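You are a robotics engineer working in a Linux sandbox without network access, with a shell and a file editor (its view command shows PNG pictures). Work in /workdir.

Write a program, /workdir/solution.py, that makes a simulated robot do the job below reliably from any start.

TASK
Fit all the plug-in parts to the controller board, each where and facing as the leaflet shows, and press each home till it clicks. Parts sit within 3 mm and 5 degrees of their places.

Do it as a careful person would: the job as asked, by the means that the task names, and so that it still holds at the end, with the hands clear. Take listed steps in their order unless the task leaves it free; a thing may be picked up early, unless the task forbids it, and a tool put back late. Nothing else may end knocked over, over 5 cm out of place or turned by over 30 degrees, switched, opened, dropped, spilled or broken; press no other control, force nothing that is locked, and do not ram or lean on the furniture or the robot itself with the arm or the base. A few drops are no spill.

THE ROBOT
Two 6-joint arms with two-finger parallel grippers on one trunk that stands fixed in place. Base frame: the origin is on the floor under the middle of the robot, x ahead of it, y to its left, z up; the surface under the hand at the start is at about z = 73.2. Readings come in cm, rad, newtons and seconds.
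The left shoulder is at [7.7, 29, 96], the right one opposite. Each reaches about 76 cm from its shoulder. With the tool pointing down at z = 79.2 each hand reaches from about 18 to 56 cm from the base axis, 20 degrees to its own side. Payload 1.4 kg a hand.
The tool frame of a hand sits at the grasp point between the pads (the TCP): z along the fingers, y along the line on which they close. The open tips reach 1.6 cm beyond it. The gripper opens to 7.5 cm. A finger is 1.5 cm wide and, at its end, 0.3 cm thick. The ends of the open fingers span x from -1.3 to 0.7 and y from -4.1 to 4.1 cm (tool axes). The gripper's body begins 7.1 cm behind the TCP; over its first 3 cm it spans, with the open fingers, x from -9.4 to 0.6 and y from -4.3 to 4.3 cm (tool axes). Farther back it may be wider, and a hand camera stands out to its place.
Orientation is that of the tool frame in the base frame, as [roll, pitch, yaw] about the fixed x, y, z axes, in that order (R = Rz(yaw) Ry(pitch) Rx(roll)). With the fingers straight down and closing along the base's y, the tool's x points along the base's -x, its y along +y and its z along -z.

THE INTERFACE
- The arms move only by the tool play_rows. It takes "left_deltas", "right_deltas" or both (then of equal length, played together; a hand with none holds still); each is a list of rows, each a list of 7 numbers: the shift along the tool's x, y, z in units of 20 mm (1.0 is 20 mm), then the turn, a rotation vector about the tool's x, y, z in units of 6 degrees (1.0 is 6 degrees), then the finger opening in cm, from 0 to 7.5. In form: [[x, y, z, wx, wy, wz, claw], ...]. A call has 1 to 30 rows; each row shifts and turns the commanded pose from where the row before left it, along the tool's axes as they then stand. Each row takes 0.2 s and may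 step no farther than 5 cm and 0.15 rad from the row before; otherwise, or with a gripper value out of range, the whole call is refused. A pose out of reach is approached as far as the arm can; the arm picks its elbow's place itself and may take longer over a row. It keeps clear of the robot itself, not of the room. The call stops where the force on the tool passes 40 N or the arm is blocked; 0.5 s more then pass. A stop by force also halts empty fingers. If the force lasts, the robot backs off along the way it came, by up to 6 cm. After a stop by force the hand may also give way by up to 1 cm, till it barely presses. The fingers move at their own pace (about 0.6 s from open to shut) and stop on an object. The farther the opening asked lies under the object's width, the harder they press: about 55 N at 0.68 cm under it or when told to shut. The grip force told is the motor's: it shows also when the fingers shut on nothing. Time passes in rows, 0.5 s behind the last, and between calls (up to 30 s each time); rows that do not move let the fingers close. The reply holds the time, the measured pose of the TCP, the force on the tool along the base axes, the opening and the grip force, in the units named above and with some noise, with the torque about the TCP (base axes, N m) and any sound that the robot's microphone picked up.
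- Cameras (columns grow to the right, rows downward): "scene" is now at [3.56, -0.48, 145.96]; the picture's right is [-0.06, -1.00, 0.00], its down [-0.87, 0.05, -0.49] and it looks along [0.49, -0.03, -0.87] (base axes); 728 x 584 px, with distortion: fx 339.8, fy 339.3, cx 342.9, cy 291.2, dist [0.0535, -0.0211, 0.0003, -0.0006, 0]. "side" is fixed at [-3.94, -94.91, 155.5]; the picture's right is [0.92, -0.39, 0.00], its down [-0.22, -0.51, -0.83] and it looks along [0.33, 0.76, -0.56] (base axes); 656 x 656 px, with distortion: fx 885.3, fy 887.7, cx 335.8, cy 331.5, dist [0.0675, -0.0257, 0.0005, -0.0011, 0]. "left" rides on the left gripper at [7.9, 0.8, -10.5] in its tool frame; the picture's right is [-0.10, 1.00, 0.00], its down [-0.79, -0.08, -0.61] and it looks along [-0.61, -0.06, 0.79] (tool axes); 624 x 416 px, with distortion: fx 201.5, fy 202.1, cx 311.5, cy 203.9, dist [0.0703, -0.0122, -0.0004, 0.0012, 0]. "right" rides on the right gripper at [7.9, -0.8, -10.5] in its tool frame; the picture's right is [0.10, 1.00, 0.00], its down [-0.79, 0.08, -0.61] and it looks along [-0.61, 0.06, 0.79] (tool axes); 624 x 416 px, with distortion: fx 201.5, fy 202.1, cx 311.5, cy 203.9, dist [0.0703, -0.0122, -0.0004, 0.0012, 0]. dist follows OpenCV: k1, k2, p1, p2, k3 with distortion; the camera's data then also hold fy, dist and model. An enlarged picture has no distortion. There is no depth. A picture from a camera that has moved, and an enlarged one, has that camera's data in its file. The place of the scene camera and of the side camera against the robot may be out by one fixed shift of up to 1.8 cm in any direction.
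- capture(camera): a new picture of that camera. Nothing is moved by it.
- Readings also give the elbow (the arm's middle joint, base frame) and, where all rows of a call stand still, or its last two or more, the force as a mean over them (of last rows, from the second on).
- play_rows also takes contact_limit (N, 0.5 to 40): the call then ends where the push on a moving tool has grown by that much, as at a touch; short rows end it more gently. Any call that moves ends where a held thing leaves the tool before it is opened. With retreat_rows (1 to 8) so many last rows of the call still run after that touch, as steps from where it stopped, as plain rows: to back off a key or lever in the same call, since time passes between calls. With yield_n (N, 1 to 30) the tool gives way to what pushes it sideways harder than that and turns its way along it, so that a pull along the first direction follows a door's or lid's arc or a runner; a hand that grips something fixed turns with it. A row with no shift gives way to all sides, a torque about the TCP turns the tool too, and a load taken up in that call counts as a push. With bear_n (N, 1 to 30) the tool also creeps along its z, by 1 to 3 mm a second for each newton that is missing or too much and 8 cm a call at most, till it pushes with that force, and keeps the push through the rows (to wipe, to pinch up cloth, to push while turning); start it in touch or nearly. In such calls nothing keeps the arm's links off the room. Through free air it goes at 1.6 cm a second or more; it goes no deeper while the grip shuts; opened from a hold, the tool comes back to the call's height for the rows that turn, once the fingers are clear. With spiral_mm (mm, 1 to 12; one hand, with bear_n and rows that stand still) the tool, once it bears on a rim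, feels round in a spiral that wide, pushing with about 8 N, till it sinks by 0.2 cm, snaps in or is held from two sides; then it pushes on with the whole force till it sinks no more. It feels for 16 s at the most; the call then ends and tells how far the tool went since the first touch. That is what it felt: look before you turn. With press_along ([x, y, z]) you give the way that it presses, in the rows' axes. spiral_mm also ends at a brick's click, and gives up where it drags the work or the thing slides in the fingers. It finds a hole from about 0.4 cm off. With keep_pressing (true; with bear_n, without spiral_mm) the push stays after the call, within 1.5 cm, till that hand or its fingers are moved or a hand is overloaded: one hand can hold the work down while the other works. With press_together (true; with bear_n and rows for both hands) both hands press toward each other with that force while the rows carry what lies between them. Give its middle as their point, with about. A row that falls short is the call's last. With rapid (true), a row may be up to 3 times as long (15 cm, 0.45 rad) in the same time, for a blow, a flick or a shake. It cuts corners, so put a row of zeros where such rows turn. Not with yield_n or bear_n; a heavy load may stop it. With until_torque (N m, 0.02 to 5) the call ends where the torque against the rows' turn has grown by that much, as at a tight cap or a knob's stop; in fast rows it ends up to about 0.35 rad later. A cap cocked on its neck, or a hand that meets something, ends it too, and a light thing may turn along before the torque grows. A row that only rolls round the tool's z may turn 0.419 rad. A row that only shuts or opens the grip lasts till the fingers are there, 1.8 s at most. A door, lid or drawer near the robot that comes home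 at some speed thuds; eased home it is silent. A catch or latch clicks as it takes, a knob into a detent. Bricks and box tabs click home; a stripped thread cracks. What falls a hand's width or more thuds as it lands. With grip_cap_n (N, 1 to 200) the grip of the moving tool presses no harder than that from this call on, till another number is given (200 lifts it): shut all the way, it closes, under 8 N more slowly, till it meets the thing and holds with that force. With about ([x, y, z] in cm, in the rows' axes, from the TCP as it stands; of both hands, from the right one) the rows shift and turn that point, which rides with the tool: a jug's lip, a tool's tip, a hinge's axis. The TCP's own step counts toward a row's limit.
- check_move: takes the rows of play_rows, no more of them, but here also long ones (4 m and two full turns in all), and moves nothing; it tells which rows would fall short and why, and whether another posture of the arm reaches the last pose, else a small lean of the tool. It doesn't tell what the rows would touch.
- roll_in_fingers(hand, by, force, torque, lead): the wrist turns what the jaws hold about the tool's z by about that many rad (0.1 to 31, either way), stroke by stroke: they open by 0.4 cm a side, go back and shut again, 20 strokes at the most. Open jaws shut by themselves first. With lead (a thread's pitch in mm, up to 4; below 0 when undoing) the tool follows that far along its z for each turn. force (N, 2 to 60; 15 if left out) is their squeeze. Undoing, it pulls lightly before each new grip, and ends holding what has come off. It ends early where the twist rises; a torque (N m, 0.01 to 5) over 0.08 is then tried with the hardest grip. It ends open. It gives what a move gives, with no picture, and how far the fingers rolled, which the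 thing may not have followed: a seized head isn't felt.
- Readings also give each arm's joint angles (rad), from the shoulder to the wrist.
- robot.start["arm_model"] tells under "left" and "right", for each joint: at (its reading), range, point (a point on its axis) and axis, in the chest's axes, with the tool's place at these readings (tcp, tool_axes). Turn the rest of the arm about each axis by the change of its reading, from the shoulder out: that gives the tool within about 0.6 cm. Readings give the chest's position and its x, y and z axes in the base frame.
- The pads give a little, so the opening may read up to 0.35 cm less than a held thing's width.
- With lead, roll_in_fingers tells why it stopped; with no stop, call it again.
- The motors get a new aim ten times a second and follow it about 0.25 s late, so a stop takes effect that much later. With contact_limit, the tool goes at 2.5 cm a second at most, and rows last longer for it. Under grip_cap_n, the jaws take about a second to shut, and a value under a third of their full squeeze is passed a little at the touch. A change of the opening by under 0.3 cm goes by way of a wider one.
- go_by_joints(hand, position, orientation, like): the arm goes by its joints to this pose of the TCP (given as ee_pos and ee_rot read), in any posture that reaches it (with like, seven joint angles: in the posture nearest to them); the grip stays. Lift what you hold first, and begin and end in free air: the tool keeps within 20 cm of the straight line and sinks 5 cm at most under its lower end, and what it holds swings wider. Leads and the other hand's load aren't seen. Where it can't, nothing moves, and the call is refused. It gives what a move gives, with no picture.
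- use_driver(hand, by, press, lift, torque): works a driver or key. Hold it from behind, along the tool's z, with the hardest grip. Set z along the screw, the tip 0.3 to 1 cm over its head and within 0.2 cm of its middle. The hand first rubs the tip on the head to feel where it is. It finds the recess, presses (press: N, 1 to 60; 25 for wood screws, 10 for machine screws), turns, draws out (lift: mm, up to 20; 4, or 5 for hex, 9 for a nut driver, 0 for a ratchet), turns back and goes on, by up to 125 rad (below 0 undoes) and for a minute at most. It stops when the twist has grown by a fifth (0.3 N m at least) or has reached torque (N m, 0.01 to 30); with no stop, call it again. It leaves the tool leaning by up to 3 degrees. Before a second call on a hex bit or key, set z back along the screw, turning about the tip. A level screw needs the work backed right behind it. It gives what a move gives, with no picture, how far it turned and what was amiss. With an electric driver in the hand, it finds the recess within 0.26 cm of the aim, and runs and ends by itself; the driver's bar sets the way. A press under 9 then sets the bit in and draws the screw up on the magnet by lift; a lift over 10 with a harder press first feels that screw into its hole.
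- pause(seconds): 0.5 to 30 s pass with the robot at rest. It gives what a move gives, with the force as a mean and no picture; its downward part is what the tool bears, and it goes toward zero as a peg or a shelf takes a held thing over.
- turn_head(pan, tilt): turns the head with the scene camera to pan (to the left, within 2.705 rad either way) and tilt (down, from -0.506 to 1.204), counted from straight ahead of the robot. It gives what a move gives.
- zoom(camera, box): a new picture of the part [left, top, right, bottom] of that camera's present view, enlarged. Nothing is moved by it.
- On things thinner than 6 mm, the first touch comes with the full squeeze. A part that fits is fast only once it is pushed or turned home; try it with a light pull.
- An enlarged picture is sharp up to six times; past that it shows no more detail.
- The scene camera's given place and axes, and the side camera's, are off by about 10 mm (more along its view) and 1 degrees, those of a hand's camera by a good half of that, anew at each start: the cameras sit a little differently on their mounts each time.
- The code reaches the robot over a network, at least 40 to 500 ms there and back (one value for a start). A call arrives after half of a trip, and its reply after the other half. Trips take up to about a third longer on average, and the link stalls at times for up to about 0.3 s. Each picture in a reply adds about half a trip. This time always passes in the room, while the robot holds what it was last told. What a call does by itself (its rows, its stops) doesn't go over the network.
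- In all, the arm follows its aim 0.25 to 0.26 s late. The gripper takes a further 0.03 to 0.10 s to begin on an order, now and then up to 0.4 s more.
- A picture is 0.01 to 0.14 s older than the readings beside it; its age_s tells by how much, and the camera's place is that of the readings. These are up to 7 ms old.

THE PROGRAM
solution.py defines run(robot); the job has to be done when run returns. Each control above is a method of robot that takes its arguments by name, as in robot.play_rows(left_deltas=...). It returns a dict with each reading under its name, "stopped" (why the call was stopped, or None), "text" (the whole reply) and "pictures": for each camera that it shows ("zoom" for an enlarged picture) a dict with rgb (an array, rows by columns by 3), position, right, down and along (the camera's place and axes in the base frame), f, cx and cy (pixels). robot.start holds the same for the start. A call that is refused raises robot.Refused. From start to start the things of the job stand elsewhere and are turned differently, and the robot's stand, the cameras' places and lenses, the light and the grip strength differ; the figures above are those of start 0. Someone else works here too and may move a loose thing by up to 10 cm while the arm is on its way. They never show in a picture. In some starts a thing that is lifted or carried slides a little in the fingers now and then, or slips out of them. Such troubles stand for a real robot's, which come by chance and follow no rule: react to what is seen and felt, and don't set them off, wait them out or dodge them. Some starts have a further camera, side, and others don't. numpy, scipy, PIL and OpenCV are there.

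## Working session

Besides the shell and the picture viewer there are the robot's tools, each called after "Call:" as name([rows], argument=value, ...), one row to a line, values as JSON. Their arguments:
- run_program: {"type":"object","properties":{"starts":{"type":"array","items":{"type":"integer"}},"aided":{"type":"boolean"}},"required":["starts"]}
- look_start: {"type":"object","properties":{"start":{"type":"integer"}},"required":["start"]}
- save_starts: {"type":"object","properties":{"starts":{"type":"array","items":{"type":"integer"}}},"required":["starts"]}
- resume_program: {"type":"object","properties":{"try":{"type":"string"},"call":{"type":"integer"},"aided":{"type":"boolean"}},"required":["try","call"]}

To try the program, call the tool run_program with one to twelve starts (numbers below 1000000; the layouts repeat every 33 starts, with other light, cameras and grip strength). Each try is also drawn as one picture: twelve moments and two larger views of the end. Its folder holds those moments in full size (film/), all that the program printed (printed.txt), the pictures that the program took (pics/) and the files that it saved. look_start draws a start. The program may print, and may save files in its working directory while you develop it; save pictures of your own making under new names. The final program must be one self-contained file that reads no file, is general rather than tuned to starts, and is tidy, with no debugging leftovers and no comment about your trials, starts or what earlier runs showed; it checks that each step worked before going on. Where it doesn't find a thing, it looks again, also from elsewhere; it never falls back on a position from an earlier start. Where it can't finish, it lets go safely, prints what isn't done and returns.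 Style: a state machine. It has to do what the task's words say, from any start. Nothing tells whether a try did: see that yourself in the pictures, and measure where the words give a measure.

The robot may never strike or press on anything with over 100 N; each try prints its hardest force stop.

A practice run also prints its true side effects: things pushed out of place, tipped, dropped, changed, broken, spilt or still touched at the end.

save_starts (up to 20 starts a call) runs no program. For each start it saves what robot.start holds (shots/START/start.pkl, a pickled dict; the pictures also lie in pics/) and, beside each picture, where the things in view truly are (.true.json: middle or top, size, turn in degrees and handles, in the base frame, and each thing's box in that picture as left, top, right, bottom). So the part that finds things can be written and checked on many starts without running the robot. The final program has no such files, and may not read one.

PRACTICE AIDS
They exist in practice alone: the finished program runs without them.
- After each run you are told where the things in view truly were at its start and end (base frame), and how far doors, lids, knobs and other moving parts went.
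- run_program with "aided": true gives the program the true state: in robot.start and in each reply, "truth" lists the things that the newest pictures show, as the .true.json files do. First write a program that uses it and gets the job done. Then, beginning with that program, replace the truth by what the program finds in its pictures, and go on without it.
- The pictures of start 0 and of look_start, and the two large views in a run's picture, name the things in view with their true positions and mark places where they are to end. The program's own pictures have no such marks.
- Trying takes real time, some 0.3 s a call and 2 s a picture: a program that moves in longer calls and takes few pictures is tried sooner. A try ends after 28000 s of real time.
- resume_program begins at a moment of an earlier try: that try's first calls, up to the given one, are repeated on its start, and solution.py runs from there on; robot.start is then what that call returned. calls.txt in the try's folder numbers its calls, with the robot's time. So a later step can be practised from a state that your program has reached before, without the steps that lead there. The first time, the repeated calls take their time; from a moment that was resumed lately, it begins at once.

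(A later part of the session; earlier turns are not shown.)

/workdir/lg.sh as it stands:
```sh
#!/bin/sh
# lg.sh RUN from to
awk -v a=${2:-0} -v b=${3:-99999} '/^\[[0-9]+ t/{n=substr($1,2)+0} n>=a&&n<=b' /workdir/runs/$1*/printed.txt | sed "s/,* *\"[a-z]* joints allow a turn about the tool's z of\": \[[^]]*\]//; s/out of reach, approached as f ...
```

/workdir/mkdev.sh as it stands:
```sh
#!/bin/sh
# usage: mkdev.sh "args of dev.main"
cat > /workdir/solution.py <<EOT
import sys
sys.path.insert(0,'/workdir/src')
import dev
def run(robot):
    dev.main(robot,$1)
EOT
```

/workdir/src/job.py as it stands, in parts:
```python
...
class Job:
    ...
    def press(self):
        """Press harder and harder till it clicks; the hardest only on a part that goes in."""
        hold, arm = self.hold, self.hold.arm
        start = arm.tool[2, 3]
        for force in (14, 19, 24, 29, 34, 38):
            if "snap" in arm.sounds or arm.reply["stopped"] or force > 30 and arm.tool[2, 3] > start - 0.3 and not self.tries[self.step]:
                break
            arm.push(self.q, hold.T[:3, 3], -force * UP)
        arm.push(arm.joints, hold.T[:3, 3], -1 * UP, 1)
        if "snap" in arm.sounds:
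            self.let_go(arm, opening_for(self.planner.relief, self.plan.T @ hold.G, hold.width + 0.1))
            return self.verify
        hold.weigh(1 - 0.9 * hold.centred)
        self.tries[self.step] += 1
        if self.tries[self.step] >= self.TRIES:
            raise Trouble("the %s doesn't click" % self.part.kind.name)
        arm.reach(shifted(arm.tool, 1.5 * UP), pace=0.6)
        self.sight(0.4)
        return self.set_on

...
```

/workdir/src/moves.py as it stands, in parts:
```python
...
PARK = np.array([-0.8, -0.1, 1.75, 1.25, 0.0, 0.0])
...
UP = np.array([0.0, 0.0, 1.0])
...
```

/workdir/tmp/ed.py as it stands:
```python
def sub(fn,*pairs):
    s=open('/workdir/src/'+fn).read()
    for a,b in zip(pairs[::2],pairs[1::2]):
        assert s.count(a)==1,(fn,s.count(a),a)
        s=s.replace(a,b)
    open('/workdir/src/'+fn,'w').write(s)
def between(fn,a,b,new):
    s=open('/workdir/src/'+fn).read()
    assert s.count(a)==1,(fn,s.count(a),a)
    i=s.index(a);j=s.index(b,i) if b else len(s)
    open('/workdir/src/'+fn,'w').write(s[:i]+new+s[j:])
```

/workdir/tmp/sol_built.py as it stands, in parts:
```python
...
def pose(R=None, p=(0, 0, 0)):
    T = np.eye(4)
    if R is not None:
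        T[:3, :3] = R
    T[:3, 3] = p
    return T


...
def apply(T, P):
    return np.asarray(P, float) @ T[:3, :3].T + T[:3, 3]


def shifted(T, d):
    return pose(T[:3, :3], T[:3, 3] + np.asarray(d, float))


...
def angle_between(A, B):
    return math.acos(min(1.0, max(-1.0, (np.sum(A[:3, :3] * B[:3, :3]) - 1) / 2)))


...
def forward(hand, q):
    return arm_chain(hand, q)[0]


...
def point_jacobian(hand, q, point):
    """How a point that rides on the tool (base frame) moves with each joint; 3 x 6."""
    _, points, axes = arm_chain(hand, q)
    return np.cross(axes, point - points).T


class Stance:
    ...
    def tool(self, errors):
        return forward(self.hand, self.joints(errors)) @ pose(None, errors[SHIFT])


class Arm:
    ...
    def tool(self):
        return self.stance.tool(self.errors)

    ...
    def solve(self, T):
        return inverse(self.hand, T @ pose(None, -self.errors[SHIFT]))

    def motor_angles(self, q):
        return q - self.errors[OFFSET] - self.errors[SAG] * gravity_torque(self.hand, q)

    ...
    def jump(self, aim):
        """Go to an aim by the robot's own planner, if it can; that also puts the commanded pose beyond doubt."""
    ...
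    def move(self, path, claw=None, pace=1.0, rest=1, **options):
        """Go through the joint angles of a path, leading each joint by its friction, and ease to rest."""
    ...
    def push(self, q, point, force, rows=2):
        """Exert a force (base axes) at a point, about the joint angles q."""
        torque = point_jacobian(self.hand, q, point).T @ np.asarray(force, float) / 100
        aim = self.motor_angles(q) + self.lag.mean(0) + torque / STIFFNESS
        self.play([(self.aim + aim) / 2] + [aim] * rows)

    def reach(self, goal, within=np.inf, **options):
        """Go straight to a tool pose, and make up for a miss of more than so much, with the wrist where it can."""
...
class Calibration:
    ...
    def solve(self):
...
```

View /workdir/runs/028_start27/film.png

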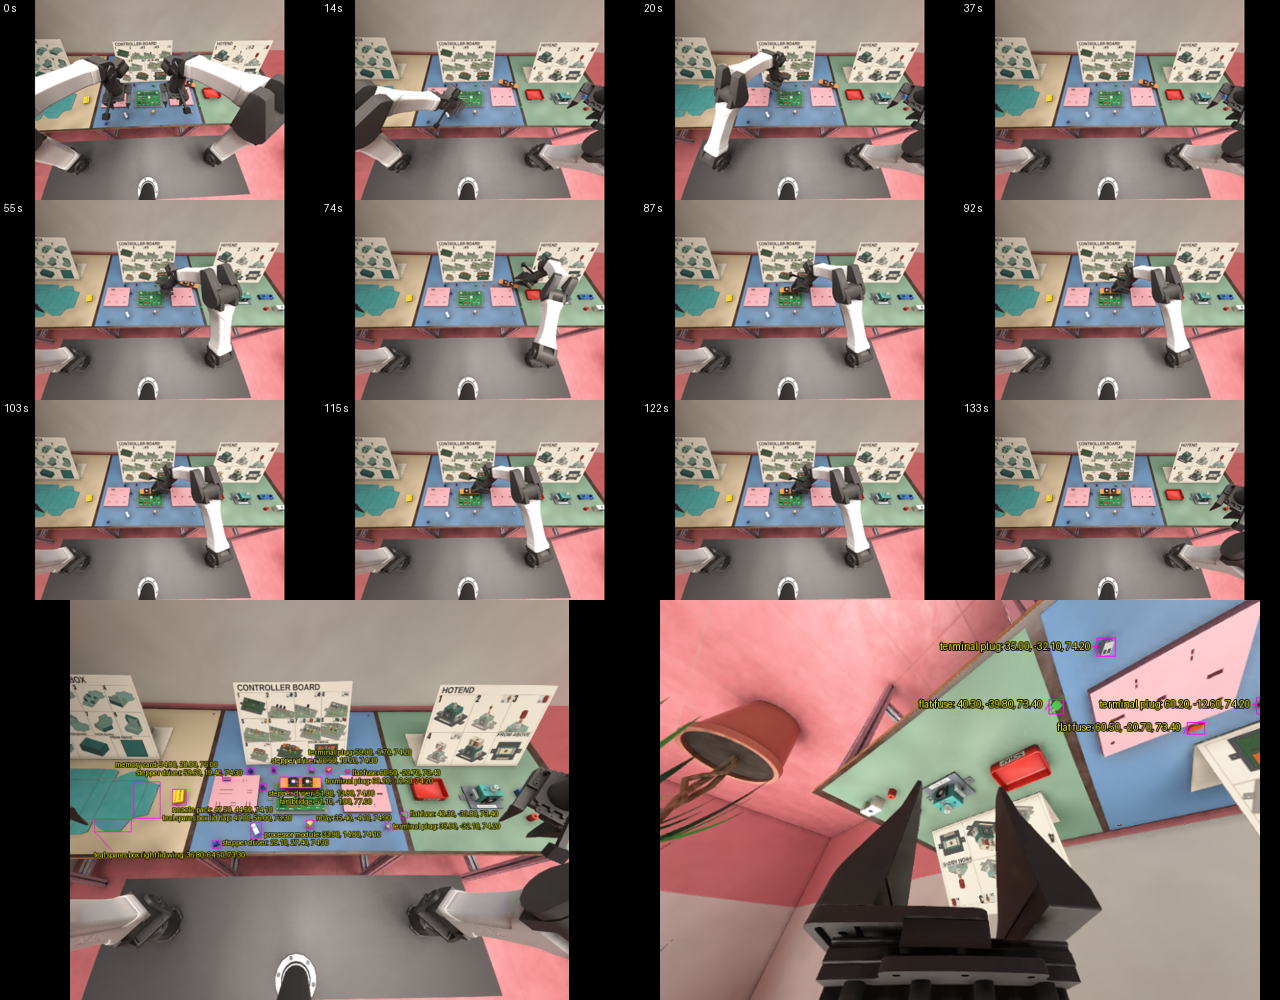

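```bash
cd /workdir; cat > solution.py <<'E'
import sys
sys.path.insert(0,'/workdir/src')
from job import *
np.set_printoptions(precision=2,suppress=True,linewidth=200)
def run(robot):
    L,R=[Arm(robot,h) for h in SIDE]
    for a in (L,R): a.jump(PARK)
    arm=R
    for (x,y),lean,side in (((30,-15),0,0),((30,-15),0.5,0),((30,-15),0.8,0),((30,-15),0.0,0.5),((50,-26),0.5,0),((55,-26),0.7,0)):
        T=pose(rx(side)@ry(math.pi-lean),(x,y,85));q=arm.solve(T);print('POSE',x,lean,side,q,T[:3,2])
        arm.move([q],claw=0.0)
        z=75.0 if x>40 else 73.5
        arm.reach(pose(T[:3,:3],(x,y,z+0.5)),pace=0.4)
        for k in range(3): arm.push(arm.joints,apply(arm.tool,(0,0,TIP)),(0,0,-8))
        q,p=arm.joints,apply(arm.tool,(0,0,TIP))
        for F in range(12,44,2):
            tq=point_jacobian(arm.hand,q,p).T@np.array([0,0,-F])/100;aim=arm.motor_angles(q)+arm.lag.mean(0)+tq/STIFFNESS
            rd=arm.stance.read;A,B=forward(arm.hand,aim),forward(arm.hand,rd)
            arm.push(q,p,(0,0,-F))
            if arm.reply['stopped'] or F>=38:
                print('  prev',*prev);print('  STOP',F,aim-rd,'pos %.1f ang %.2f'%(np.linalg.norm((A-B)[:3,3]),angle_between(A,B)),str(arm.reply['stopped'])[:80]);break
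            prev=F,aim-rd,'pos %.1f ang %.2f'%(np.linalg.norm((A-B)[:3,3]),angle_between(A,B)),np.array(arm.reply['right_force']).round()
        arm.reach(shifted(arm.tool,8*UP))
E
```

```text
(no output)
```

Call:
run_program(starts=[27])

```text
start 27: the program ran to its end; ended at 171 s after 136 calls; force stops 0; side effects: none; picture: runs/029_start27/film.png
truly, at the start (base frame, cm): stepper driver middle [51.9, 13.8, 74.3], turned 131.0 degrees; stepper driver middle [29.1, 27.4, 74.3], turned -157.0 degrees; stepper driver middle [59.6, 19.4, 74.3], turned -125.0 degrees; stepper driver middle [60.5, 10.2, 74.3], turned -80.0 degrees; processor module middle [33.9, 14.8, 74.1], turned 29.0 degrees; relay middle [35.4, -4.1, 74.9], turned 49.0 degrees; memory card middle [54.8, 28.0, 75.0], turned -90.0 degrees; terminal plug middle [59.9, -5.7, 74.2], turned 78.0 degrees; terminal plug middle [60.2, -12.6, 74.2], turned -50.0 degrees; terminal plug middle [35.0, -32.1, 74.2], turned -116.0 degrees; flat fuse middle [60.5, -20.7, 73.4], turned -108.0 degrees; flat fuse middle [40.3, -39.8, 73.4], turned 21.0 degrees; fan bridge middle [60.3, -32.3, 75.2], turned 69.0 degrees; nozzle pack middle [47.5, 44.5, 74.1], turned -170.0 degrees
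truly, at the end (base frame, cm): stepper driver middle [51.9, 13.8, 74.3], turned 131.0 degrees; stepper driver middle [29.1, 27.4, 74.3], turned -157.0 degrees; stepper driver middle [59.6, 19.4, 74.3], turned -125.0 degrees; stepper driver middle [60.5, 10.2, 74.3], turned -80.0 degrees; processor module middle [33.9, 14.8, 74.1], turned 29.0 degrees; relay middle [35.4, -4.1, 74.9], turned 49.0 degrees; memory card middle [54.8, 28.0, 75.0], turned -90.0 degrees; terminal plug middle [59.9, -5.7, 74.2], turned 78.0 degrees; terminal plug middle [60.2, -12.6, 74.2], turned -50.0 degrees; terminal plug middle [35.0, -32.1, 74.2], turned -116.0 degrees; flat fuse middle [60.5, -20.7, 73.4], turned -108.0 degrees; flat fuse middle [40.3, -39.8, 73.4], turned 21.0 degrees; fan bridge middle [60.3, -32.3, 75.2], turned 69.0 degrees; scrap tray middle [50.5, -51.0, 74.6], turned -90.0 degrees; controller board leaflet middle [73.8, 1.1, 86.5], turned -88.0 degrees; teal spares box right lid wing middle [36.8, 64.5, 73.3], turned to 0.0 degrees (shut 90.0, open 0.0)
truly, parts that move: teal spares box right lid wing turns from 90 (shut) to 0 (open) degrees: 0 at the start, 0 to 0 on the way, 0 at the end; teal spares box lid flap turns from 90 (shut) to 0 (open) degrees: 0 at the start, 0 to 0 on the way, 0 at the end
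POSE 30 0 0 [0.49 0.31 2.   0.83 0.   0.49] [ 0.  0. -1.]
  prev 36 [ 0.    0.11  0.04 -0.15  0.07  0.  ] pos 4.2 ang 0.07 [-1. -1. 32.]
  STOP 38 [ 0.    0.11  0.05 -0.16  0.08  0.  ] pos 4.3 ang 0.08 None
POSE 30 0.5 0 [ 0.65 -0.04  2.44  0.34  0.29  0.58] [ 0.48  0.   -0.88]
  prev 36 [ 0.    0.03  0.02  0.04 -0.02  0.01] pos 2.2 ang 0.08 [-0. -0. -0.]
  STOP 38 [ 0.    0.03  0.02  0.05 -0.03  0.01] pos 2.9 ang 0.11 None
POSE 30 0.8 0 [ 0.78 -0.16  2.68 -0.    0.53  0.6 ] [ 0.72  0.   -0.7 ]
  prev 36 [-0.    0.12  0.14  0.4  -0.21 -0.  ] pos 18.2 ang 0.69 [-0. -1. -0.]
  STOP 38 [-0.    0.12  0.14  0.43 -0.22 -0.  ] pos 19.2 ang 0.72 None
POSE 30 0.0 0.5 [ 0.24  0.22  2.21  0.57 -0.48  0.27] [ 0.    0.48 -0.88]
  prev 36 [ 0.    0.1   0.04 -0.06  0.33 -0.07] pos 7.9 ang 0.35 [-0.  1. 32.]
  STOP 38 [-0.    0.11  0.04 -0.06  0.35 -0.08] pos 8.2 ang 0.36 None
POSE 50 0.5 0 [0.1  0.47 1.8  0.37 0.05 0.09] [ 0.48  0.   -0.88]
  prev 34 [ 0.    0.16  0.1   0.24 -0.01  0.  ] pos 15.9 ang 0.50 [ 3.  1. 28.]
  STOP 36 [ 0.    0.17  0.1   0.26 -0.02  0.  ] pos 16.8 ang 0.54 stopped in row 3 (right hand): the arm was blocked (hand on something outside); 
POSE 55 0.7 0 [0.1  0.53 1.81 0.11 0.06 0.07] [ 0.64  0.   -0.76]
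  prev 18 [ 0.    0.1   0.06  0.19 -0.01  0.  ] pos 11.3 ang 0.35 [-1. -0. 19.]
  STOP 20 [-0.    0.11  0.06  0.21 -0.02  0.  ] pos 12.4 ang 0.38 stopped in row 3 (right hand): the arm was blocked (hand on something outside);
```

```bash
cd /workdir; cat > solution.py <<'E'
import sys
sys.path.insert(0,'/workdir/src')
from job import *
np.set_printoptions(precision=2,suppress=True,linewidth=200)
def run(robot):
    L,R=[Arm(robot,h) for h in SIDE]
    for a in (L,R): a.jump(PARK)
    arm=R
    for (x,y),lean in (((55,-26),0.7),((50,-26),0.5),((44,-26),0.5)):
        T=pose(ry(math.pi-lean),(x,y,85));q=arm.solve(T);print('POSE',x,lean,q,T[:3,2])
        arm.move([q],claw=0.0)
        for seq,rows in (((14,16,18,20,22,24,26,28,30,32,34),1),((14,18,22,26,30,34),8),((14,30),1),((14,30),6),((14,44),2)):
            arm.reach(pose(T[:3,:3],(x,y,76.0)),pace=0.4)
            for k in range(3): arm.push(arm.joints,apply(arm.tool,(0,0,TIP)),(0,0,-8))
            q,p=arm.joints,apply(arm.tool,(0,0,TIP));out=[]
            for F in seq:
                arm.push(q,p,(0,0,-F),rows)
                if arm.reply['stopped']: out.append((F,str(arm.reply['stopped'])[:50]));break
                A,B=forward(arm.hand,arm.aim),forward(arm.hand,arm.stance.read)
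                out.append((F,(A-B)[:3,3].round(1).tolist(),round(angle_between(A,B),2),round(arm.reply['right_force'][2])))
            print('  rows',rows,*out[-3:])
            arm.reach(shifted(arm.tool,2*UP))
        arm.reach(shifted(arm.tool,8*UP))
E
```

```text
(no output)
```

Call:
run_program(starts=[27])

```text
start 27: the program ran to its end; ended at 208 s after 138 calls; force stops 2, the hardest at 40 N; side effects: none; picture: runs/030_start27/film.png
truly, at the start (base frame, cm): stepper driver middle [51.9, 13.8, 74.3], turned 131.0 degrees; stepper driver middle [29.1, 27.4, 74.3], turned -157.0 degrees; stepper driver middle [59.6, 19.4, 74.3], turned -125.0 degrees; stepper driver middle [60.5, 10.2, 74.3], turned -80.0 degrees; processor module middle [33.9, 14.8, 74.1], turned 29.0 degrees; relay middle [35.4, -4.1, 74.9], turned 49.0 degrees; memory card middle [54.8, 28.0, 75.0], turned -90.0 degrees; terminal plug middle [59.9, -5.7, 74.2], turned 78.0 degrees; terminal plug middle [60.2, -12.6, 74.2], turned -50.0 degrees; terminal plug middle [35.0, -32.1, 74.2], turned -116.0 degrees; flat fuse middle [60.5, -20.7, 73.4], turned -108.0 degrees; flat fuse middle [40.3, -39.8, 73.4], turned 21.0 degrees; fan bridge middle [60.3, -32.3, 75.2], turned 69.0 degrees; nozzle pack middle [47.5, 44.5, 74.1], turned -170.0 degrees
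truly, at the end (base frame, cm): stepper driver middle [51.9, 13.8, 74.3], turned 131.0 degrees; stepper driver middle [29.1, 27.4, 74.3], turned -157.0 degrees; stepper driver middle [59.6, 19.4, 74.3], turned -125.0 degrees; stepper driver middle [60.5, 10.2, 74.3], turned -80.0 degrees; processor module middle [33.9, 14.8, 74.1], turned 29.0 degrees; relay middle [35.4, -4.1, 74.9], turned 49.0 degrees; memory card middle [54.8, 28.0, 75.0], turned -90.0 degrees; terminal plug middle [59.9, -5.7, 74.2], turned 78.0 degrees; terminal plug middle [60.2, -12.6, 74.2], turned -50.0 degrees; terminal plug middle [35.0, -32.1, 74.2], turned -116.0 degrees; flat fuse middle [60.5, -20.7, 73.4], turned -108.0 degrees; flat fuse middle [40.3, -39.8, 73.4], turned 21.0 degrees; fan bridge middle [60.3, -32.3, 75.2], turned 69.0 degrees; scrap tray middle [50.5, -51.0, 74.6], turned -90.0 degrees; teal spares box right lid wing middle [36.8, 64.5, 73.3], turned to 0.0 degrees (shut 90.0, open 0.0); nozzle pack middle [47.5, 44.5, 74.1], turned -170.0 degrees
truly, parts that move: teal spares box right lid wing turns from 90 (shut) to 0 (open) degrees: 0 at the start, 0 to 0 on the way, 0 at the end; teal spares box lid flap turns from 90 (shut) to 0 (open) degrees: 0 at the start, 0 to 0 on the way, 0 at the end
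POSE 55 0.7 [0.1  0.53 1.81 0.11 0.06 0.07] [ 0.64  0.   -0.76]
  rows 1 (14, 'stopped in row 2 (right hand): the arm was blocked')
  rows 8 (14, [-7.3, -0.7, -5.7], 0.28, 12) (18, 'stopped in row 9 (right hand): the arm was blocked')
  rows 1 (14, [-7.2, -0.5, -5.6], 0.28, 14) (30, 'stopped in row 2 (right hand): the arm was blocked')
  rows 6 (14, [-7.0, -0.6, -5.4], 0.27, 15) (30, 'stopped in row 7 (right hand): the arm was blocked')
  rows 2 (14, [-6.8, -0.4, -5.1], 0.26, 14) (44, 'stopped in row 5 (right hand): the arm was blocked')
POSE 50 0.5 [0.1  0.47 1.8  0.37 0.05 0.09] [ 0.48  0.   -0.88]
  rows 1 (30, [-11.3, -0.8, -6.2], 0.4, 28) (32, [-12.1, -0.9, -6.4], 0.43, 29) (34, [-13.0, -0.9, -6.7], 0.46, 31)
  rows 8 (26, [-9.2, -0.7, -5.3], 0.33, 26) (30, [-10.8, -0.9, -5.9], 0.39, 28) (34, 'stopped in row 5 (right hand): the arm was blocked')
  rows 1 (14, [-4.6, -0.2, -3.3], 0.17, 11) (30, [-10.0, -0.6, -5.8], 0.36, 25)
  rows 6 (14, [-5.2, -0.5, -3.7], 0.19, 13) (30, [-11.3, -1.0, -6.1], 0.4, 24)
  rows 2 (14, [-5.3, -0.5, -3.8], 0.2, 11) (44, 'stopped in row 3 (right hand): the arm was blocked')
POSE 44 0.5 [0.12 0.27 2.09 0.28 0.06 0.1 ] [ 0.48  0.   -0.88]
  rows 1 (30, [-9.9, -0.9, -4.3], 0.35, 23) (32, [-10.6, -1.0, -4.5], 0.38, 26) (34, [-11.4, -1.1, -4.6], 0.4, 28)
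  rows 8 (26, [-9.2, -0.9, -4.4], 0.33, 23) (30, [-10.6, -1.0, -4.6], 0.38, 24) (34, [-12.2, -1.1, -4.9], 0.43, 28)
  rows 1 (14, [-5.0, -0.4, -3.0], 0.19, 10) (30, [-10.9, -0.9, -4.7], 0.39, 22)
  rows 6 (14, [-5.0, -0.5, -3.0], 0.19, 12) (30, [-10.9, -1.0, -4.7], 0.39, 27)
  rows 2 (14, [-5.1, -0.5, -3.0], 0.19, 13) (44, [-16.6, -1.4, -5.3], 0.59, 34)
```

```bash
cd /workdir; grep -h "STOP stop" runs/02*/printed.txt | sed 's/.*STOP//; s/row [0-9]*//' | cut -c1-100 | sort | uniq -c; grep -h "44, 'st" runs/030*/printed.txt | cut -c1-200
cd tmp; cat > e7.py <<'E'
from ed import *
sub('job.py','''if "snap" in arm.sounds or arm.reply["stopped"] or force > 30 and arm.tool[2, 3] > start - 0.3 and not self.tries[self.step]:
                break''','''overloaded = arm.reply["stopped"] and "blocked" not in arm.reply["stopped"]
            if "snap" in arm.sounds or overloaded or force > 30 and arm.tool[2, 3] > start - 0.3 and not self.tries[self.step]:
                break''')
E
python e7.py; cd ..; ./mkdev.sh "limit=2400"
```

```text
      1  stopped in  (right hand): the arm was blocked; the commanded pose is now the measured HEARD None
      1  stopped in  (right hand): the arm was blocked; the commanded pose is now the measured HEARD snap
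      1  stopped in  (right hand): the force on the tool passed its limit at 40 N (the readings are from aft
  rows 2 (14, [-6.8, -0.4, -5.1], 0.26, 14) (44, 'stopped in row 5 (right hand): the arm was blocked')
  rows 2 (14, [-5.3, -0.5, -3.8], 0.2, 11) (44, 'stopped in row 3 (right hand): the arm was blocked')
```

Call:
run_program(starts=[16], aided=true)

```text
start 16: the program ran to its end; ended at 2016 s after 1328 calls; force stops 1, the hardest at 40 N; side effects: none; picture: runs/031_start16/film.png
truly, at the start (base frame, cm): stepper driver middle [54.4, -1.8, 74.3], turned -85.0 degrees; stepper driver middle [52.6, 8.0, 74.3], turned -10.0 degrees; stepper driver middle [54.3, -12.7, 74.3], turned 103.0 degrees; stepper driver middle [30.9, -8.0, 74.3], turned -151.0 degrees; processor module middle [34.8, 0.2, 75.2], turned 55.0 degrees; relay middle [57.2, 24.0, 74.9], turned 54.0 degrees; memory card middle [49.8, 23.0, 75.0], turned -90.0 degrees; terminal plug middle [43.6, -16.4, 75.0], turned 48.0 degrees; terminal plug middle [54.7, -23.9, 74.2], turned -58.0 degrees; terminal plug middle [47.9, -17.6, 74.2], turned 160.0 degrees; flat fuse middle [54.0, -8.2, 73.4], turned 1.0 degrees; flat fuse middle [30.5, -26.1, 73.4], turned 54.0 degrees; fan bridge middle [49.1, -31.0, 75.8], turned -90.0 degrees; controller board leaflet middle [70.2, -14.4, 86.5], turned -84.0 degrees; nozzle pack middle [42.5, 39.5, 74.1], turned -170.0 degrees; scrap tray middle [45.5, -56.0, 74.6], turned -90.0 degrees
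truly, at the end (base frame, cm): stepper driver middle [46.1, -7.5, 76.6], turned -90.0 degrees; stepper driver middle [46.1, -1.5, 76.6], turned -90.0 degrees; stepper driver middle [46.1, -4.5, 76.6], turned -90.0 degrees; stepper driver middle [46.1, -10.5, 76.6], turned -90.0 degrees; processor module middle [42.1, -1.0, 76.3], turned -90.0 degrees; relay middle [42.1, -6.8, 77.1], turned -90.0 degrees; memory card middle [29.4, -6.3, 74.8], turned 90.0 degrees; terminal plug middle [37.8, 0.6, 76.5], turned -90.0 degrees; terminal plug middle [37.8, -2.6, 76.5], turned -91.0 degrees; terminal plug middle [37.8, -5.5, 76.5], turned -92.0 degrees; flat fuse middle [37.9, -9.0, 76.4], turned -90.0 degrees; flat fuse middle [37.9, -12.4, 76.4], turned 90.0 degrees; fan bridge middle [46.1, -6.0, 77.6], turned 90.0 degrees; teal spares box right lid wing middle [31.8, 59.5, 73.3], turned to 0.0 degrees (shut 90.0, open 0.0); teal spares box lid flap middle [42.0, 51.0, 73.3], turned to 0.0 degrees (shut 90.0, open 0.0); scrap tray middle [45.5, -56.0, 74.6], turned -90.0 degrees
truly, parts that move: teal spares box right lid wing turns from 90 (shut) to 0 (open) degrees: 0 at the start, 0 to 0 on the way, 0 at the end; teal spares box lid flap turns from 90 (shut) to 0 (open) degrees: 0 at the start, 0 to 0 on the way, 0 at the end; teal spares box left lid wing turns from 90 (shut) to 0 (open) degrees: 0 at the start, 0 to 0 on the way, 0 at the end
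915 r1378] decide bridge
   next 1.7 r y+0+ tip[0.93, -0.01, 2.65] fit
[1250 t1915 r1378] align bridge
   #1252 hold 0.75 w4.28 [-0.4 -0.   0. ] [ 0.03 -0.01 -0.03]
   #1252 board 0.59 [-0.2 -0.  -0. ] [0.01 0.15 0.09]
      off [-0.57  0.36  1.16] [1.2 0.8 1.4] F [-7. -4. -1.] e -0.06 true-raw [ 0.03 -0.    0.03] e~-0.03
[1252 t1919 r1381] set_on bridge
   reach 4 calls [-0.04  0.    0.14]
   creep False 6
   #1265 hold 0.75 w4.28 [0.  0.5 0. ] [-0.01  0.    0.  ]
   #1265 board 0.58 [-0.2 -0.1 -0.1] [-0.07  0.11  0.09]
      TOUCH 0.55 [-0.08 -0.03 -0.18] [-1.5  0.2  0.2] F [4. 5. 8.] e -0.06 true-raw [-0.04  0.09  0.07] e~-0.08
   reach 5 calls [ 0.04 -0.07  0.41]
   creep False 6
   #1280 hold 0.75 w4.28 [ 0.1  0.5 -0. ] [-0.01 -0.    0.  ]
   #1280 board 0.57 [-0.1 -0.  -0. ] [0.05 0.01 0.06]
      TOUCH 0.48 [-0.22 -0.03 -0.01] [-1.4 -0.2  0.2] F [3. 2. 4.] e -0.34 true-raw [-0.05  0.1   0.03] e~-0.04
   reach 3 calls [0.02 0.2  0.13]
   creep False 6
   #1293 hold 0.75 w4.28 [-0.1  0.4 -0. ] [-0.01 -0.   -0.  ]
   #1293 board 0.58 [-0.1 -0.   0. ] [0.01 0.01 0.02]
      TOUCH 0.39 [-0.24 -0.05 -0.07] [-2.  -0.1  0.2] F [4. 3. 8.] e -0.38 true-raw [0.04 0.11 0.02] e~-0.02
   reach 5 calls [-0.21 -0.12 -0.49]
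   creep False 6
   #1308 hold 0.75 w4.28 [ 0.1  2.1 -0.2] [-0.04  0.01  0.02]
   #1308 board 0.58 [-0.1 -0.   0.1] [-0.05 -0.09 -0.06]
      TOUCH 0.00 [ 0.37 -0.24  0.07] [-2.1  0.5  0.9] F [3. 2. 6.] e -0.08 true-raw [-0.01  0.09  0.04] e~-0.05
   reach 4 calls [-0.18 -0.02 -0.02]
   creep True 3
   #1319 hold 0.75 w4.28 [-0.  -0.2  0. ] [ 0.01 -0.   -0.01]
   #1319 board 0.58 [-0. -0. -0.] [0.03 0.06 0.02]
      TOUCH 0.78 [-0.03 -0.03 -0.23] [-0.7 -0.4  0.3] F [4. 3. 5.] e -0.08 true-raw [-0.08  0.02  0.03] e~-0.04
[1319 t2000 r1440] press bridge
   push -14.0 [ 1.  2. 10.] z 79.93 
   push -19.0 [ 1.  1. 12.] z 79.73 
   #1322 play_rows STOP None HEARD snap
   push -24.0 [-1. -1. 18.] z 79.41 snap
   push -1.0 [3. 2. 3.] z 79.42 snap
[1326 t2010 r1446] verify bridge
   #1327 board 0.62 [-0.   0.1 -0. ] [-0.05 -0.07  0.01]
Fitted the bridge (posts).
[1327 t2010 r1447] choose 
[1327 t2010 r1447] finish bridge
Not done: the card (CARD).



real 1449 cpu 98 sim 2016 calls 1328 {'go_by_joints': 2, 'turn_head': 3, 'zoom': 207, 'play_rows': 1138, 'check_move': 4} fitted [0, 1, 2, 3, 4, 5, 7, 8, 9, 10, 11, 12] ['286:the card has slipped', "516:the card doesn't click", '1060:the fingers missed the bridge', "1220:the bridge doesn't find its socket"]
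```

```bash
cd /workdir; ./lg.sh 031 31 300 150 | grep -v 'creep\|reach \| hold \| board '
```

```text
[31 t77 r63] grasp green plug
[34 t84 r66] loosen green plug
   stroke [13.72 -2.49  0.98] yaw 153 w 1.4 tq -0.08
   stroke [16.85 -4.96  1.45] yaw 121 w 1.4 tq 0.08
[37 t89 r70] inspect green plug
[38 t89 r71] decide green plug
   next 3.9 r y+0+ tip[-0.11, 0.01, 1.31] put [29.  6. 73.]
[38 t89 r71] put_down green plug
[43 t100 r78] approach processor
   plan 5.4 l y+0+ tip[-1.72, 0.0, 1.11] put [29. 14. 73.]
   #46 locate 1.27 [0.8 2.  0.5] [-0.48  0.12  0.97]
   plan 6.6 l y+15+ tip[-0.3, 0.0, 1.25] put [29. 14. 73.]
[46 t109 r84] grasp processor
[53 t120 r90] loosen processor
   stroke [-5.68 -7.65  0.61] yaw 159 w 1.61 tq -0.58
   stroke [-6.73 -8.21  0.68] yaw 128 w 1.61 tq 0.09
   stroke [-5.8  -7.79  0.58] yaw 158 w 1.61 tq -0.55
   stroke [-6.89 -8.37  0.67] yaw 128 w 1.6 tq 0.13
   stroke [-5.91 -7.87  0.63] yaw 158 w 1.61 tq -0.56
   stroke [-7.03 -8.55  0.68] yaw 127 w 1.6 tq 0.08
   stroke [-6.01 -8.    0.64] yaw 158 w 1.61 tq -0.53
   stroke [-7.2  -8.71  0.73] yaw 128 w 1.6 tq 0.05
   stroke [-6.12 -8.11  0.7 ] yaw 159 w 1.61 tq -0.46
   stroke [-7.38 -8.88  0.79] yaw 127 w 1.6 tq -0.01
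   stroke [ -8.92 -12.53   0.32] yaw 161 w 1.6 tq -0.07
   stroke [-10.91 -16.73   2.96] yaw 125 w 1.6 tq 0.04
[66 t148 r112] inspect processor
[67 t148 r114] decide processor
   next 4.5 l y+15+ tip[-0.23, 0.01, 1.3] put [29. 14. 73.]
[67 t148 r114] put_down processor
[72 t159 r121] approach blue driver
   plan 1.1 l y-15+ tip[0.12, 0.0, 1.37] fit
   #74 locate 1.39 [1.  4.2 0.9] [ 0.    0.16 -0.12]
   plan 1.1 l y-15+ tip[0.12, 0.0, 1.37] fit
[74 t163 r124] grasp blue driver
[78 t170 r127] lift blue driver
[79 t172 r128] inspect blue driver
[80 t172 r130] decide blue driver
   next 0.6 l y-15+ tip[0.22, -0.01, 1.28] fit
[80 t172 r130] align blue driver
      off [ 0.45 -0.33  1.8 ] [-0.1 -1.1 -0.6] F [-0. -0.  2.] e -0.06 true-raw [ 0.01 -0.02 -0.06] e~0.09
[82 t176 r133] set_on blue driver
      TOUCH 0.58 [-0.12  0.04  0.01] [-1.2  0.2  0.3] F [ 1. -2.  5.] e -0.08 true-raw [ 0.03 -0.01 -0.06] e~0.09
[91 t187 r142] press blue driver
   push -14.0 [ 2. -2. 11.] z 78.40 
   #93 play_rows STOP None HEARD snap
   push -19.0 [ 1. -1. 14.] z 78.04 snap
   push -1.0 [-6.  2. -0.] z 77.97 snap
[97 t197 r148] verify blue driver
Fitted the blue driver (X).
[98 t197 r149] approach blue driver
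   plan 1.1 r y+0- tip[0.26, 0.0, 1.23] fit
   #101 locate 1.43 [-0.9  0.5  0.1] [ 0.02  0.   -0.2 ]
   plan 1.2 r y+0- tip[0.26, 0.0, 1.23] fit
[101 t209 r156] grasp blue driver
[107 t220 r161] lift blue driver
[108 t222 r162] inspect blue driver
[109 t222 r163] decide blue driver
   next 0.6 r y+0- tip[0.19, 0.01, 1.17] fit
[109 t222 r163] align blue driver
      off [-0.02 -0.28  1.53] [-0.2  0.1  0.5] F [-0. -0.  1.] e -0.06 true-raw [ 0.03 -0.05  0.01] e~-0.01
[111 t226 r167] set_on blue driver
      TOUCH 0.83 [-0.04  0.07  0.02] [-0.3  0.1 -0. ] F [-2. -1.  4.] e -0.02 true-raw [ 0.02 -0.   -0.01] e~0.01
[118 t235 r173] press blue driver
   push -14.0 [ 0.  1. 10.] z 78.50 
   #120 play_rows STOP None HEARD snap
   push -19.0 [ 1.  0. 14.] z 78.03 snap
   push -1.0 [1. 2. 2.] z 78.03 snap
[124 t244 r179] verify blue driver
Fitted the blue driver (Y).
[125 t244 r180] approach blue driver
   plan 2.2 r y+15+ tip[-0.03, 0.0, 1.37] fit
   #127 locate 0.80 [-1.9  1.1 -0.6] [ 0.06 -0.01 -0.39]
   plan 2.9 r y+15+ tip[0.18, 0.0, 1.37] fit
[127 t249 r184] grasp blue driver
[133 t260 r189] lift blue driver
[134 t262 r191] inspect blue driver
[135 t262 r192] decide blue driver
   next 1.3 r y+15+ tip[0.18, 0.0, 1.27] fit
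[135 t262 r192] align blue driver
      off [0.17 0.06 1.67] [-0.4  2.3  0.1] F [-0.  1.  2.] e -0.06 true-raw [-0.06  0.02  0.18] e~-0.20
[137 t268 r197] set_on blue driver
      TOUCH 0.91 [ 0.04  0.03 -0.07] [-0.2 -0.1 -0.4] F [-0.  0.  3.] e -0.12 true-raw [-0.11  0.05  0.18] e~-0.19
[145 t278 r204] press blue driver
   push -14.0 [1. 1. 8.] z 78.31 
   push -19.0 [ 2.  2. 13.] z 78.17 
   #148 play_rows STOP None HEARD snap
   push -24.0 [ 2.  2. 16.] z 77.79 snap
   push -1.0 [ 1. -1.  2.] z 77.84 snap
[152 t289 r210] verify blue driver
Fitted the blue driver (Z).
[153 t289 r212] approach purple driver
   plan 0.8 r y+0- tip[0.26, 0.0, 1.23] fit
   #155 locate 1.41 [0.9 0.2 0.1] [-0.02  0.1   0.17]
   plan 0.8 r y+0- tip[0.26, 0.0, 1.23] fit
[155 t293 r214] grasp purple driver
[158 t299 r217] lift purple driver
[159 t301 r219] inspect purple driver
[160 t301 r219] decide purple driver
   next 0.5 r y+0- tip[0.24, 0.01, 1.1] fit
[160 t301 r219] align purple driver
      off [0.05 0.01 1.69] [-0.4  0.2 -0.1] F [-0.  0.  2.] e -0.06 true-raw [0.06 0.   0.05] e~-0.07
[162 t306 r223] set_on purple driver
      TOUCH 0.37 [-0.08  0.12  0.01] [0.3 0.3 0.1] F [0. 1. 3.] e -0.06 true-raw [0.08 0.   0.03] e~-0.04
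      TOUCH 0.88 [-0.05 -0.   -0.01] [-0.4 -0.2  0.2] F [1. 1. 4.] e -0.06 true-raw [-0.03  0.01  0.06] e~-0.07
[182 t330 r241] press purple driver
   push -14.0 [-1. -0.  8.] z 78.34 
   #184 play_rows STOP None HEARD snap
   push -19.0 [ 0.  1. 12.] z 77.96 snap
   push -1.0 [-2.  1.  1.] z 77.93 snap
[188 t339 r246] verify purple driver
Fitted the purple driver (E).
[189 t339 r247] approach processor
   plan 1.1 l y+0+ tip[-0.23, 0.0, 1.11] fit
   #192 locate 1.36 [-0.5  1.7 -0.2] [ 0.05 -0.1  -0.14]
   plan 1.1 l y+0+ tip[-0.23, 0.0, 1.11] fit
[192 t349 r252] grasp processor
[197 t358 r256] lift processor
[198 t360 r257] inspect processor
[199 t360 r258] decide processor
   next 0.6 l y+0+ tip[-0.31, 0.01, 1.05] fit
[199 t360 r258] align processor
      off [-0.07 -0.04  1.53] [-0.9 -0.1 -0.3] F [ 1. -0.  2.] e -0.06 true-raw [-0.06 -0.04  0.07] e~-0.09
[201 t365 r263] set_on processor
      TOUCH 0.78 [-0.08  0.02  0.02] [0.1 0.5 0.2] F [-2.  3.  5.] e -0.04 true-raw [ 0.05 -0.08 -0.03] e~0.04
[209 t375 r271] press processor
   push -14.0 [ 1. -2. 12.] z 78.23 
   push -19.0 [-1.  0. 14.] z 78.17 
   #212 play_rows STOP None HEARD snap
   push -24.0 [ 2. -1. 18.] z 77.77 snap
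   push -1.0 [-3.  0.  1.] z 77.74 snap
[216 t385 r277] verify processor
Fitted the processor (CPU).
[217 t385 r279] approach relay
   plan 1.0 l y-15+ tip[-0.03, 0.0, 2.19] fit
   #219 locate 1.48 [1.2 0.2 1.1] [-0.02  0.31 -0.15]
   plan 1.0 l y-15+ tip[-0.03, 0.0, 2.19] fit
[219 t390 r282] grasp relay
[224 t398 r285] lift relay
[225 t401 r287] inspect relay
[226 t401 r287] decide relay
   next 0.6 l y-15+ tip[0.08, -0.03, 2.1] fit
[226 t401 r287] align relay
      off [ 0.33 -0.64  1.24] [-0.4  0.7 -1. ] F [ 1. -1.  1.] e -0.06 true-raw [ 0.11 -0.04 -0.12] e~0.18
[228 t405 r292] set_on relay
      TOUCH 0.54 [-0.12 -0.05  0.03] [-1.3 -0.5  0.4] F [-1. -0.  4.] e -0.02 true-raw [ 0.12 -0.06 -0.14] e~0.21
      TOUCH 0.07 [0.03 0.17 0.03] [-0.1  0.1 -0. ] F [0. 1. 6.] e 0.16 true-raw [ 0.09 -0.05 -0.16] e~0.24
      TOUCH 0.87 [-0.   -0.06 -0.04] [-0.5 -0.   0. ] F [ 2. -1.  3.] e 0.14 true-raw [ 0.11 -0.03 -0.17] e~0.26
[257 t440 r319] press relay
   push -14.0 [ 1. -2. 10.] z 79.50 
   push -19.0 [-0.  1. 14.] z 79.42 
   #260 play_rows STOP None HEARD snap
   push -24.0 [-2.  2. 18.] z 78.92 snap
   push -1.0 [-6.  4. -1.] z 78.88 snap
[264 t451 r325] verify relay
Fitted the relay (HEAT).
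[265 t451 r327] approach card
   plan 2.7 l y-15+ tip[-1.33, 0.0, 1.99] fit
   #267 locate 0.95 [  -6.2    1.2 -179.3] [ 0.06  0.35 -0.46]
   plan 4.3 l y-15+ tip[-1.33, 0.0, 1.99] fit
   #269 locate 1.01 [-0.1  0.2  0.1] [-0.12  0.05 -0.05]
   plan 2.8 l y-15+ tip[-1.33, 0.0, 1.99] fit
[269 t460 r332] grasp card
[273 t468 r335] lift card
[274 t470 r337] inspect card
[275 t470 r337] decide card
   next 2.4 l y-15+ tip[-1.19, 0.01, 2.05] fit
[275 t470 r337] align card
      off [-3.52 -3.25 -1.33] [-7.2  7.9 -0.4] F [-4.  5.  7.] e -0.06 true-raw [-0.12 -0.05  0.11] e~-0.15
[277 t477 r343] set_on card
TROUBLE the card has slipped
[286 t488 r351] recover card
[292 t503 r360] look_around card
```

```bash
cd /workdir; ./lg.sh 031 265 420 150 | grep -v 'creep' | cut -c1-130
```

```text
[265 t451 r327] approach card
   plan 2.7 l y-15+ tip[-1.33, 0.0, 1.99] fit
   #267 locate 0.95 [  -6.2    1.2 -179.3] [ 0.06  0.35 -0.46]
   plan 4.3 l y-15+ tip[-1.33, 0.0, 1.99] fit
   #269 locate 1.01 [-0.1  0.2  0.1] [-0.12  0.05 -0.05]
   plan 2.8 l y-15+ tip[-1.33, 0.0, 1.99] fit
[269 t460 r332] grasp card
   reach 2 calls [-0.04  0.03  0.13]
   reach 1 calls [-0.06 -0.07 -0.09]
[273 t468 r335] lift card
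[274 t470 r337] inspect card
   #275 hold 1.00 w0.10 [ 0.  0. -0.] [ 0.01 -0.01  0.  ]
[275 t470 r337] decide card
   next 2.4 l y-15+ tip[-1.19, 0.01, 2.05] fit
[275 t470 r337] align card
   #277 hold 0.83 w0.10 [ 0.  0. -0.] [ 0.01 -0.    0.  ]
   #277 board 0.56 [-0.   0.1 -0.1] [-0.09 -0.04  0.02]
      off [-3.52 -3.25 -1.33] [-7.2  7.9 -0.4] F [-4.  5.  7.] e -0.06 true-raw [-0.12 -0.05  0.11] e~-0.15
[277 t477 r343] set_on card
   reach 1 calls [-0.07 -0.13  0.01]
   #286 hold 0.21 w0.10 [-0.  -0.   0.1] [-0.01  0.01 -0.  ]
TROUBLE the card has slipped
[286 t488 r351] recover card
[292 t503 r360] look_around card
[302 t509 r372] find_parts card
[302 t509 r376] approach card
   plan 10.5 l x-90- tip[0.0, -0.11, 1.14] pass > y+15- tip[0.03, 0.0, 1.99] gap 0.51 3.8 [32.  1. 85.]
   #304 locate 1.25 [-0.2  1.9 -0.2] [-0.11 -0.07  0.1 ]
   plan 5.8 l x-90- tip[0.0, -0.11, 2.28] pass > y-15- tip[0.18, 0.0, 2.84] gap 0.41 2.8 [31.  0. 84.]
[304 t524 r382] grasp card
   reach 1 calls [-0.05  0.09  0.06]
   reach 1 calls [ 0.12  0.25 -0.27]
[307 t530 r385] lift card
[308 t532 r387] inspect card
   #309 hold 1.00 w2.28 [0.1 1.7 0.2] [-0.01 -0.    0.07]
[309 t532 r387] decide card
   next 4.8 l x-90- tip[0.0, -0.13, 2.28] pass > y+0- tip[0.11, 0.0, 2.7] gap 0.44 3.7 [32.  1. 85.]
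[309 t532 r387] meet card
   #311 hold 1.00 w2.28 [-0.1 -0.2  0.1] [-0.01 -0.    0.01]
   #312 check every row is in reach
[313 t542 r395] take card
   #314 passed 0.67 [ 0.3 -0.4  0. ] [-0.15 -0.08 -0.03]
   reach 2 calls [-0.01 -0.09 -0.11]
   #317 passed 0.70 [-0.3 -0.1 -0. ] [-0.03  0.05  0.  ]
   reach 1 calls [ 0.    0.11 -0.07]
[319 t550 r402] hand_over card
[323 t560 r408] inspect card
   #324 hold 0.88 w0.12 [ 0.3 -0.2 -0. ] [-0.04  0.   -0.03]
[324 t560 r409] decide card
   next 0.9 r y+0- tip[0.13, 0.0, 2.66] fit
[324 t560 r409] align card
   #326 hold 0.88 w0.12 [-0.1 -0.1  0. ] [ 0.01 -0.    0.  ]
   #326 board 0.64 [ 0.  -0.1 -0. ] [0.05 0.09 0.01]
      off [0.23 0.09 1.92] [-0.3 -0.  -0. ] F [-5. -2. -0.] e -0.06 true-raw [0.1  0.01 0.13] e~-0.16
[326 t564 r413] set_on card
   reach 1 calls [0.13 0.01 0.06]
   #331 hold 0.88 w0.12 [ 0.1  0.  -0. ] [-0.02 -0.   -0.  ]
   #331 board 0.62 [-0.1 -0.1  0.1] [-0.09 -0.01 -0.01]
      TOUCH 0.59 [ 0.08 -0.07 -0.17] [-0.3  0.1 -0.1] F [-1. -0.  5.] e -0.02 true-raw [ 0.13 -0.02  0.09] e~-0.11
[331 t570 r418] press card
   push -14.0 [ 2. -0. 10.] z 80.45 
   push -19.0 [ 1.  0. 14.] z 80.45 
   push -24.0 [ 1.  0. 19.] z 80.45 
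   push -29.0 [ 1.  1. 24.] z 80.36 
   push -34.0 [ 1.  3. 23.] z 79.14 
   push -38.0 [-0.  0. 26.] z 78.79 
   push -1.0 [-2. -1.  4.] z 79.04 
   #340 hold 0.88 w0.12 [-0.4  0.1  0.1] [0.04 0.02 0.01]
   #340 board 0.63 [ 0.   0.1 -0. ] [0.11 0.04 0.04]
[340 t582 r427] set_on card
   reach 1 calls [-0.07  0.06  0.12]
   #348 hold 0.88 w0.12 [-0.6  0.1  0. ] [-0.01 -0.01 -0.01]
   #348 board 0.64 [-0.  -0.  -0.1] [-0.04  0.03  0.03]
      TOUCH 0.72 [ 0.09 -0.08 -0.45] [-0.8 -0.6 -0.1] F [ 1. -0.  2.] e -0.20 true-raw [ 0.64 -0.02  0.62] e~-0.75
[348 t592 r435] press card
   push -14.0 [0. 1. 6.] z 79.68 
   push -19.0 [-0.  2. 10.] z 79.55 
   push -24.0 [ 1.  2. 15.] z 79.45 
   push -29.0 [ 2.  4. 20.] z 79.28 
   push -34.0 [ 1.  1. 24.] z 79.16 
   push -38.0 [-1.  2. 27.] z 78.85 
   push -1.0 [-2. -2.  4.] z 79.33 
   #357 hold 0.88 w0.12 [ 0. -0.  0.] [0.   0.01 0.  ]
   #357 board 0.63 [0.1 0.1 0. ] [ 0.04 -0.02 -0.03]
[357 t604 r444] set_on card
   reach 1 calls [-0.02  0.04  0.12]
   #362 hold 0.88 w0.12 [ 0.2 -0.  -0. ] [-0.01 -0.    0.  ]
   #362 board 0.62 [-0.  -0.2 -0. ] [-0.03  0.01  0.02]
      TOUCH 0.03 [ 0.05 -0.2  -0.1 ] [-0.3  0.2 -0.1] F [-1.  0.  5.] e -0.24 true-raw [0.68 0.01 0.59] e~-0.72
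   reach 1 calls [-0.05 -0.26  0.02]
   #369 hold 0.88 w0.12 [-0.3  0.  -0. ] [ 0. -0. -0.]
   #369 board 0.64 [-0.   0.1 -0. ] [-0.02  0.03  0.02]
      TOUCH 0.78 [-0.02 -0.08 -0.5 ] [-1.1 -0.2 -0.1] F [3. 1. 2.] e -0.26 true-raw [0.67 0.08 0.61] e~-0.75
[369 t618 r456] press card
   push -14.0 [1. 1. 7.] z 79.70 
   push -19.0 [ 1.  1. 10.] z 79.56 
   push -24.0 [ 1.  2. 15.] z 79.39 
   push -29.0 [-0.  1. 21.] z 79.29 
   push -34.0 [-0.  1. 24.] z 79.18 
   push -38.0 [ 2.  3. 27.] z 78.93 
   push -1.0 [0. 1. 5.] z 79.29 
   #378 hold 0.88 w0.12 [0.3 0.  0. ] [0.01 0.01 0.  ]
   #378 board 0.63 [ 0.  -0.   0.1] [ 0.02 -0.1  -0.09]
[378 t630 r466] set_on card
   reach 1 calls [-0.07 -0.01  0.05]
   #388 hold 0.88 w0.12 [-0.3 -0.   0. ] [ 0.   -0.01  0.  ]
   #388 board 0.64 [-0.  -0.   0.1] [-0.03  0.    0.01]
      TOUCH 0.68 [ 0.05 -0.08 -0.43] [-0.9  0.5 -0.5] F [2. 0. 2.] e -0.26 true-raw [ 0.68 -0.02  0.65] e~-0.79
[388 t642 r475] press card
   push -14.0 [-0. -1.  6.] z 79.73 
   push -19.0 [-0.  1. 12.] z 79.60 
   push -24.0 [ 0.  2. 15.] z 79.47 
   push -29.0 [ 0.  3. 20.] z 79.30 
   push -34.0 [ 0.  1. 24.] z 79.03 
   push -38.0 [ 2.  3. 26.] z 78.80 
   push -1.0 [-1.  1.  5.] z 79.00 
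   #397 hold 0.88 w0.12 [ 0.7 -0.1 -0. ] [-0.01  0.01  0.  ]
   #397 board 0.63 [ 0. -0. -0.] [ 0.02 -0.03 -0.01]
[397 t654 r483] set_on card
   reach 1 calls [-0.12  0.07  0.09]
   #405 hold 0.88 w0.12 [-0.6  0.1  0. ] [-0.01 -0.01 -0.01]
   #405 board 0.62 [-0.1  0.1 -0. ] [-0.01  0.08  0.07]
      TOUCH 0.71 [ 0.06 -0.09 -0.34] [-0.8 -0.3 -0. ] F [1. 1. 2.] e -0.26 true-raw [ 0.6  -0.01  0.66] e~-0.80
[405 t664 r490] press card
   push -14.0 [2. 2. 7.] z 79.68 
   push -19.0 [1. 1. 9.] z 79.55 
   push -24.0 [ 1.  3. 14.] z 79.45 
   push -29.0 [-0.  3. 19.] z 79.27 
   push -34.0 [ 1.  3. 23.] z 79.12 
   push -38.0 [ 0.  2. 27.] z 78.86 
   push -1.0 [-2. -2.  3.] z 79.31 
   #414 hold 0.88 w0.12 [ 0.6 -0.1 -0. ] [0.01 0.   0.01]
   #414 board 0.63 [ 0.   0.  -0.1] [ 0.03  0.   -0.04]
[414 t676 r500] set_on card
   reach 1 calls [-0.   -0.01  0.02]
   #419 hold 0.88 w0.12 [-0.6  0.   0.1] [ 0.01 -0.    0.  ]
   #419 board 0.62 [-0. -0.  0.] [-0.03  0.    0.04]
      TOUCH 0.61 [ 0.07 -0.09 -0.51] [-1.1 -0.2 -0.2] F [1. 1. 2.] e -0.26 true-raw [0.58 0.08 0.62] e~-0.76
[419 t682 r504] press card
   push -14.0 [2. 1. 7.] z 79.74 
   push -19.0 [ 0.  2. 11.] z 79.58 
   push -24.0 [ 2.  3. 16.] z 79.43 
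   push -29.0 [-1.  2. 20.] z 79.26 
   push -34.0 [-2.  1. 25.] z 79.10 
   push -38.0 [-0.  2. 27.] z 78.73 
   push -1.0 [1. 1. 6.] z 79.29 
   #428 hold 0.88 w0.12 [ 0.3  0.  -0. ] [-0.01  0.01 -0.  ]
   #428 board 0.64 [ 0.1 -0.   0. ] [ 0.05 -0.05 -0.08]
```

```bash
cd /workdir; python view.py 031 m.jpg 400 4 267 269 274 277 286 w277; ls runs/031_start16/film
```

```text
00_0s.png
01_53s.png
02_118s.png
03_192s.png
04_297s.png
05_460s.png
06_743s.png
07_924s.png
08_1139s.png
09_1402s.png
10_1727s.png
11_2016s.pngTraceback (most recent call last):
  File "/workdir/view.py", line 16, in <module>
    n=int(a.lstrip('rw'));e=log[n];p=picture_of(run,n);items=[]
                            ~~~^^^
KeyError: 274
```

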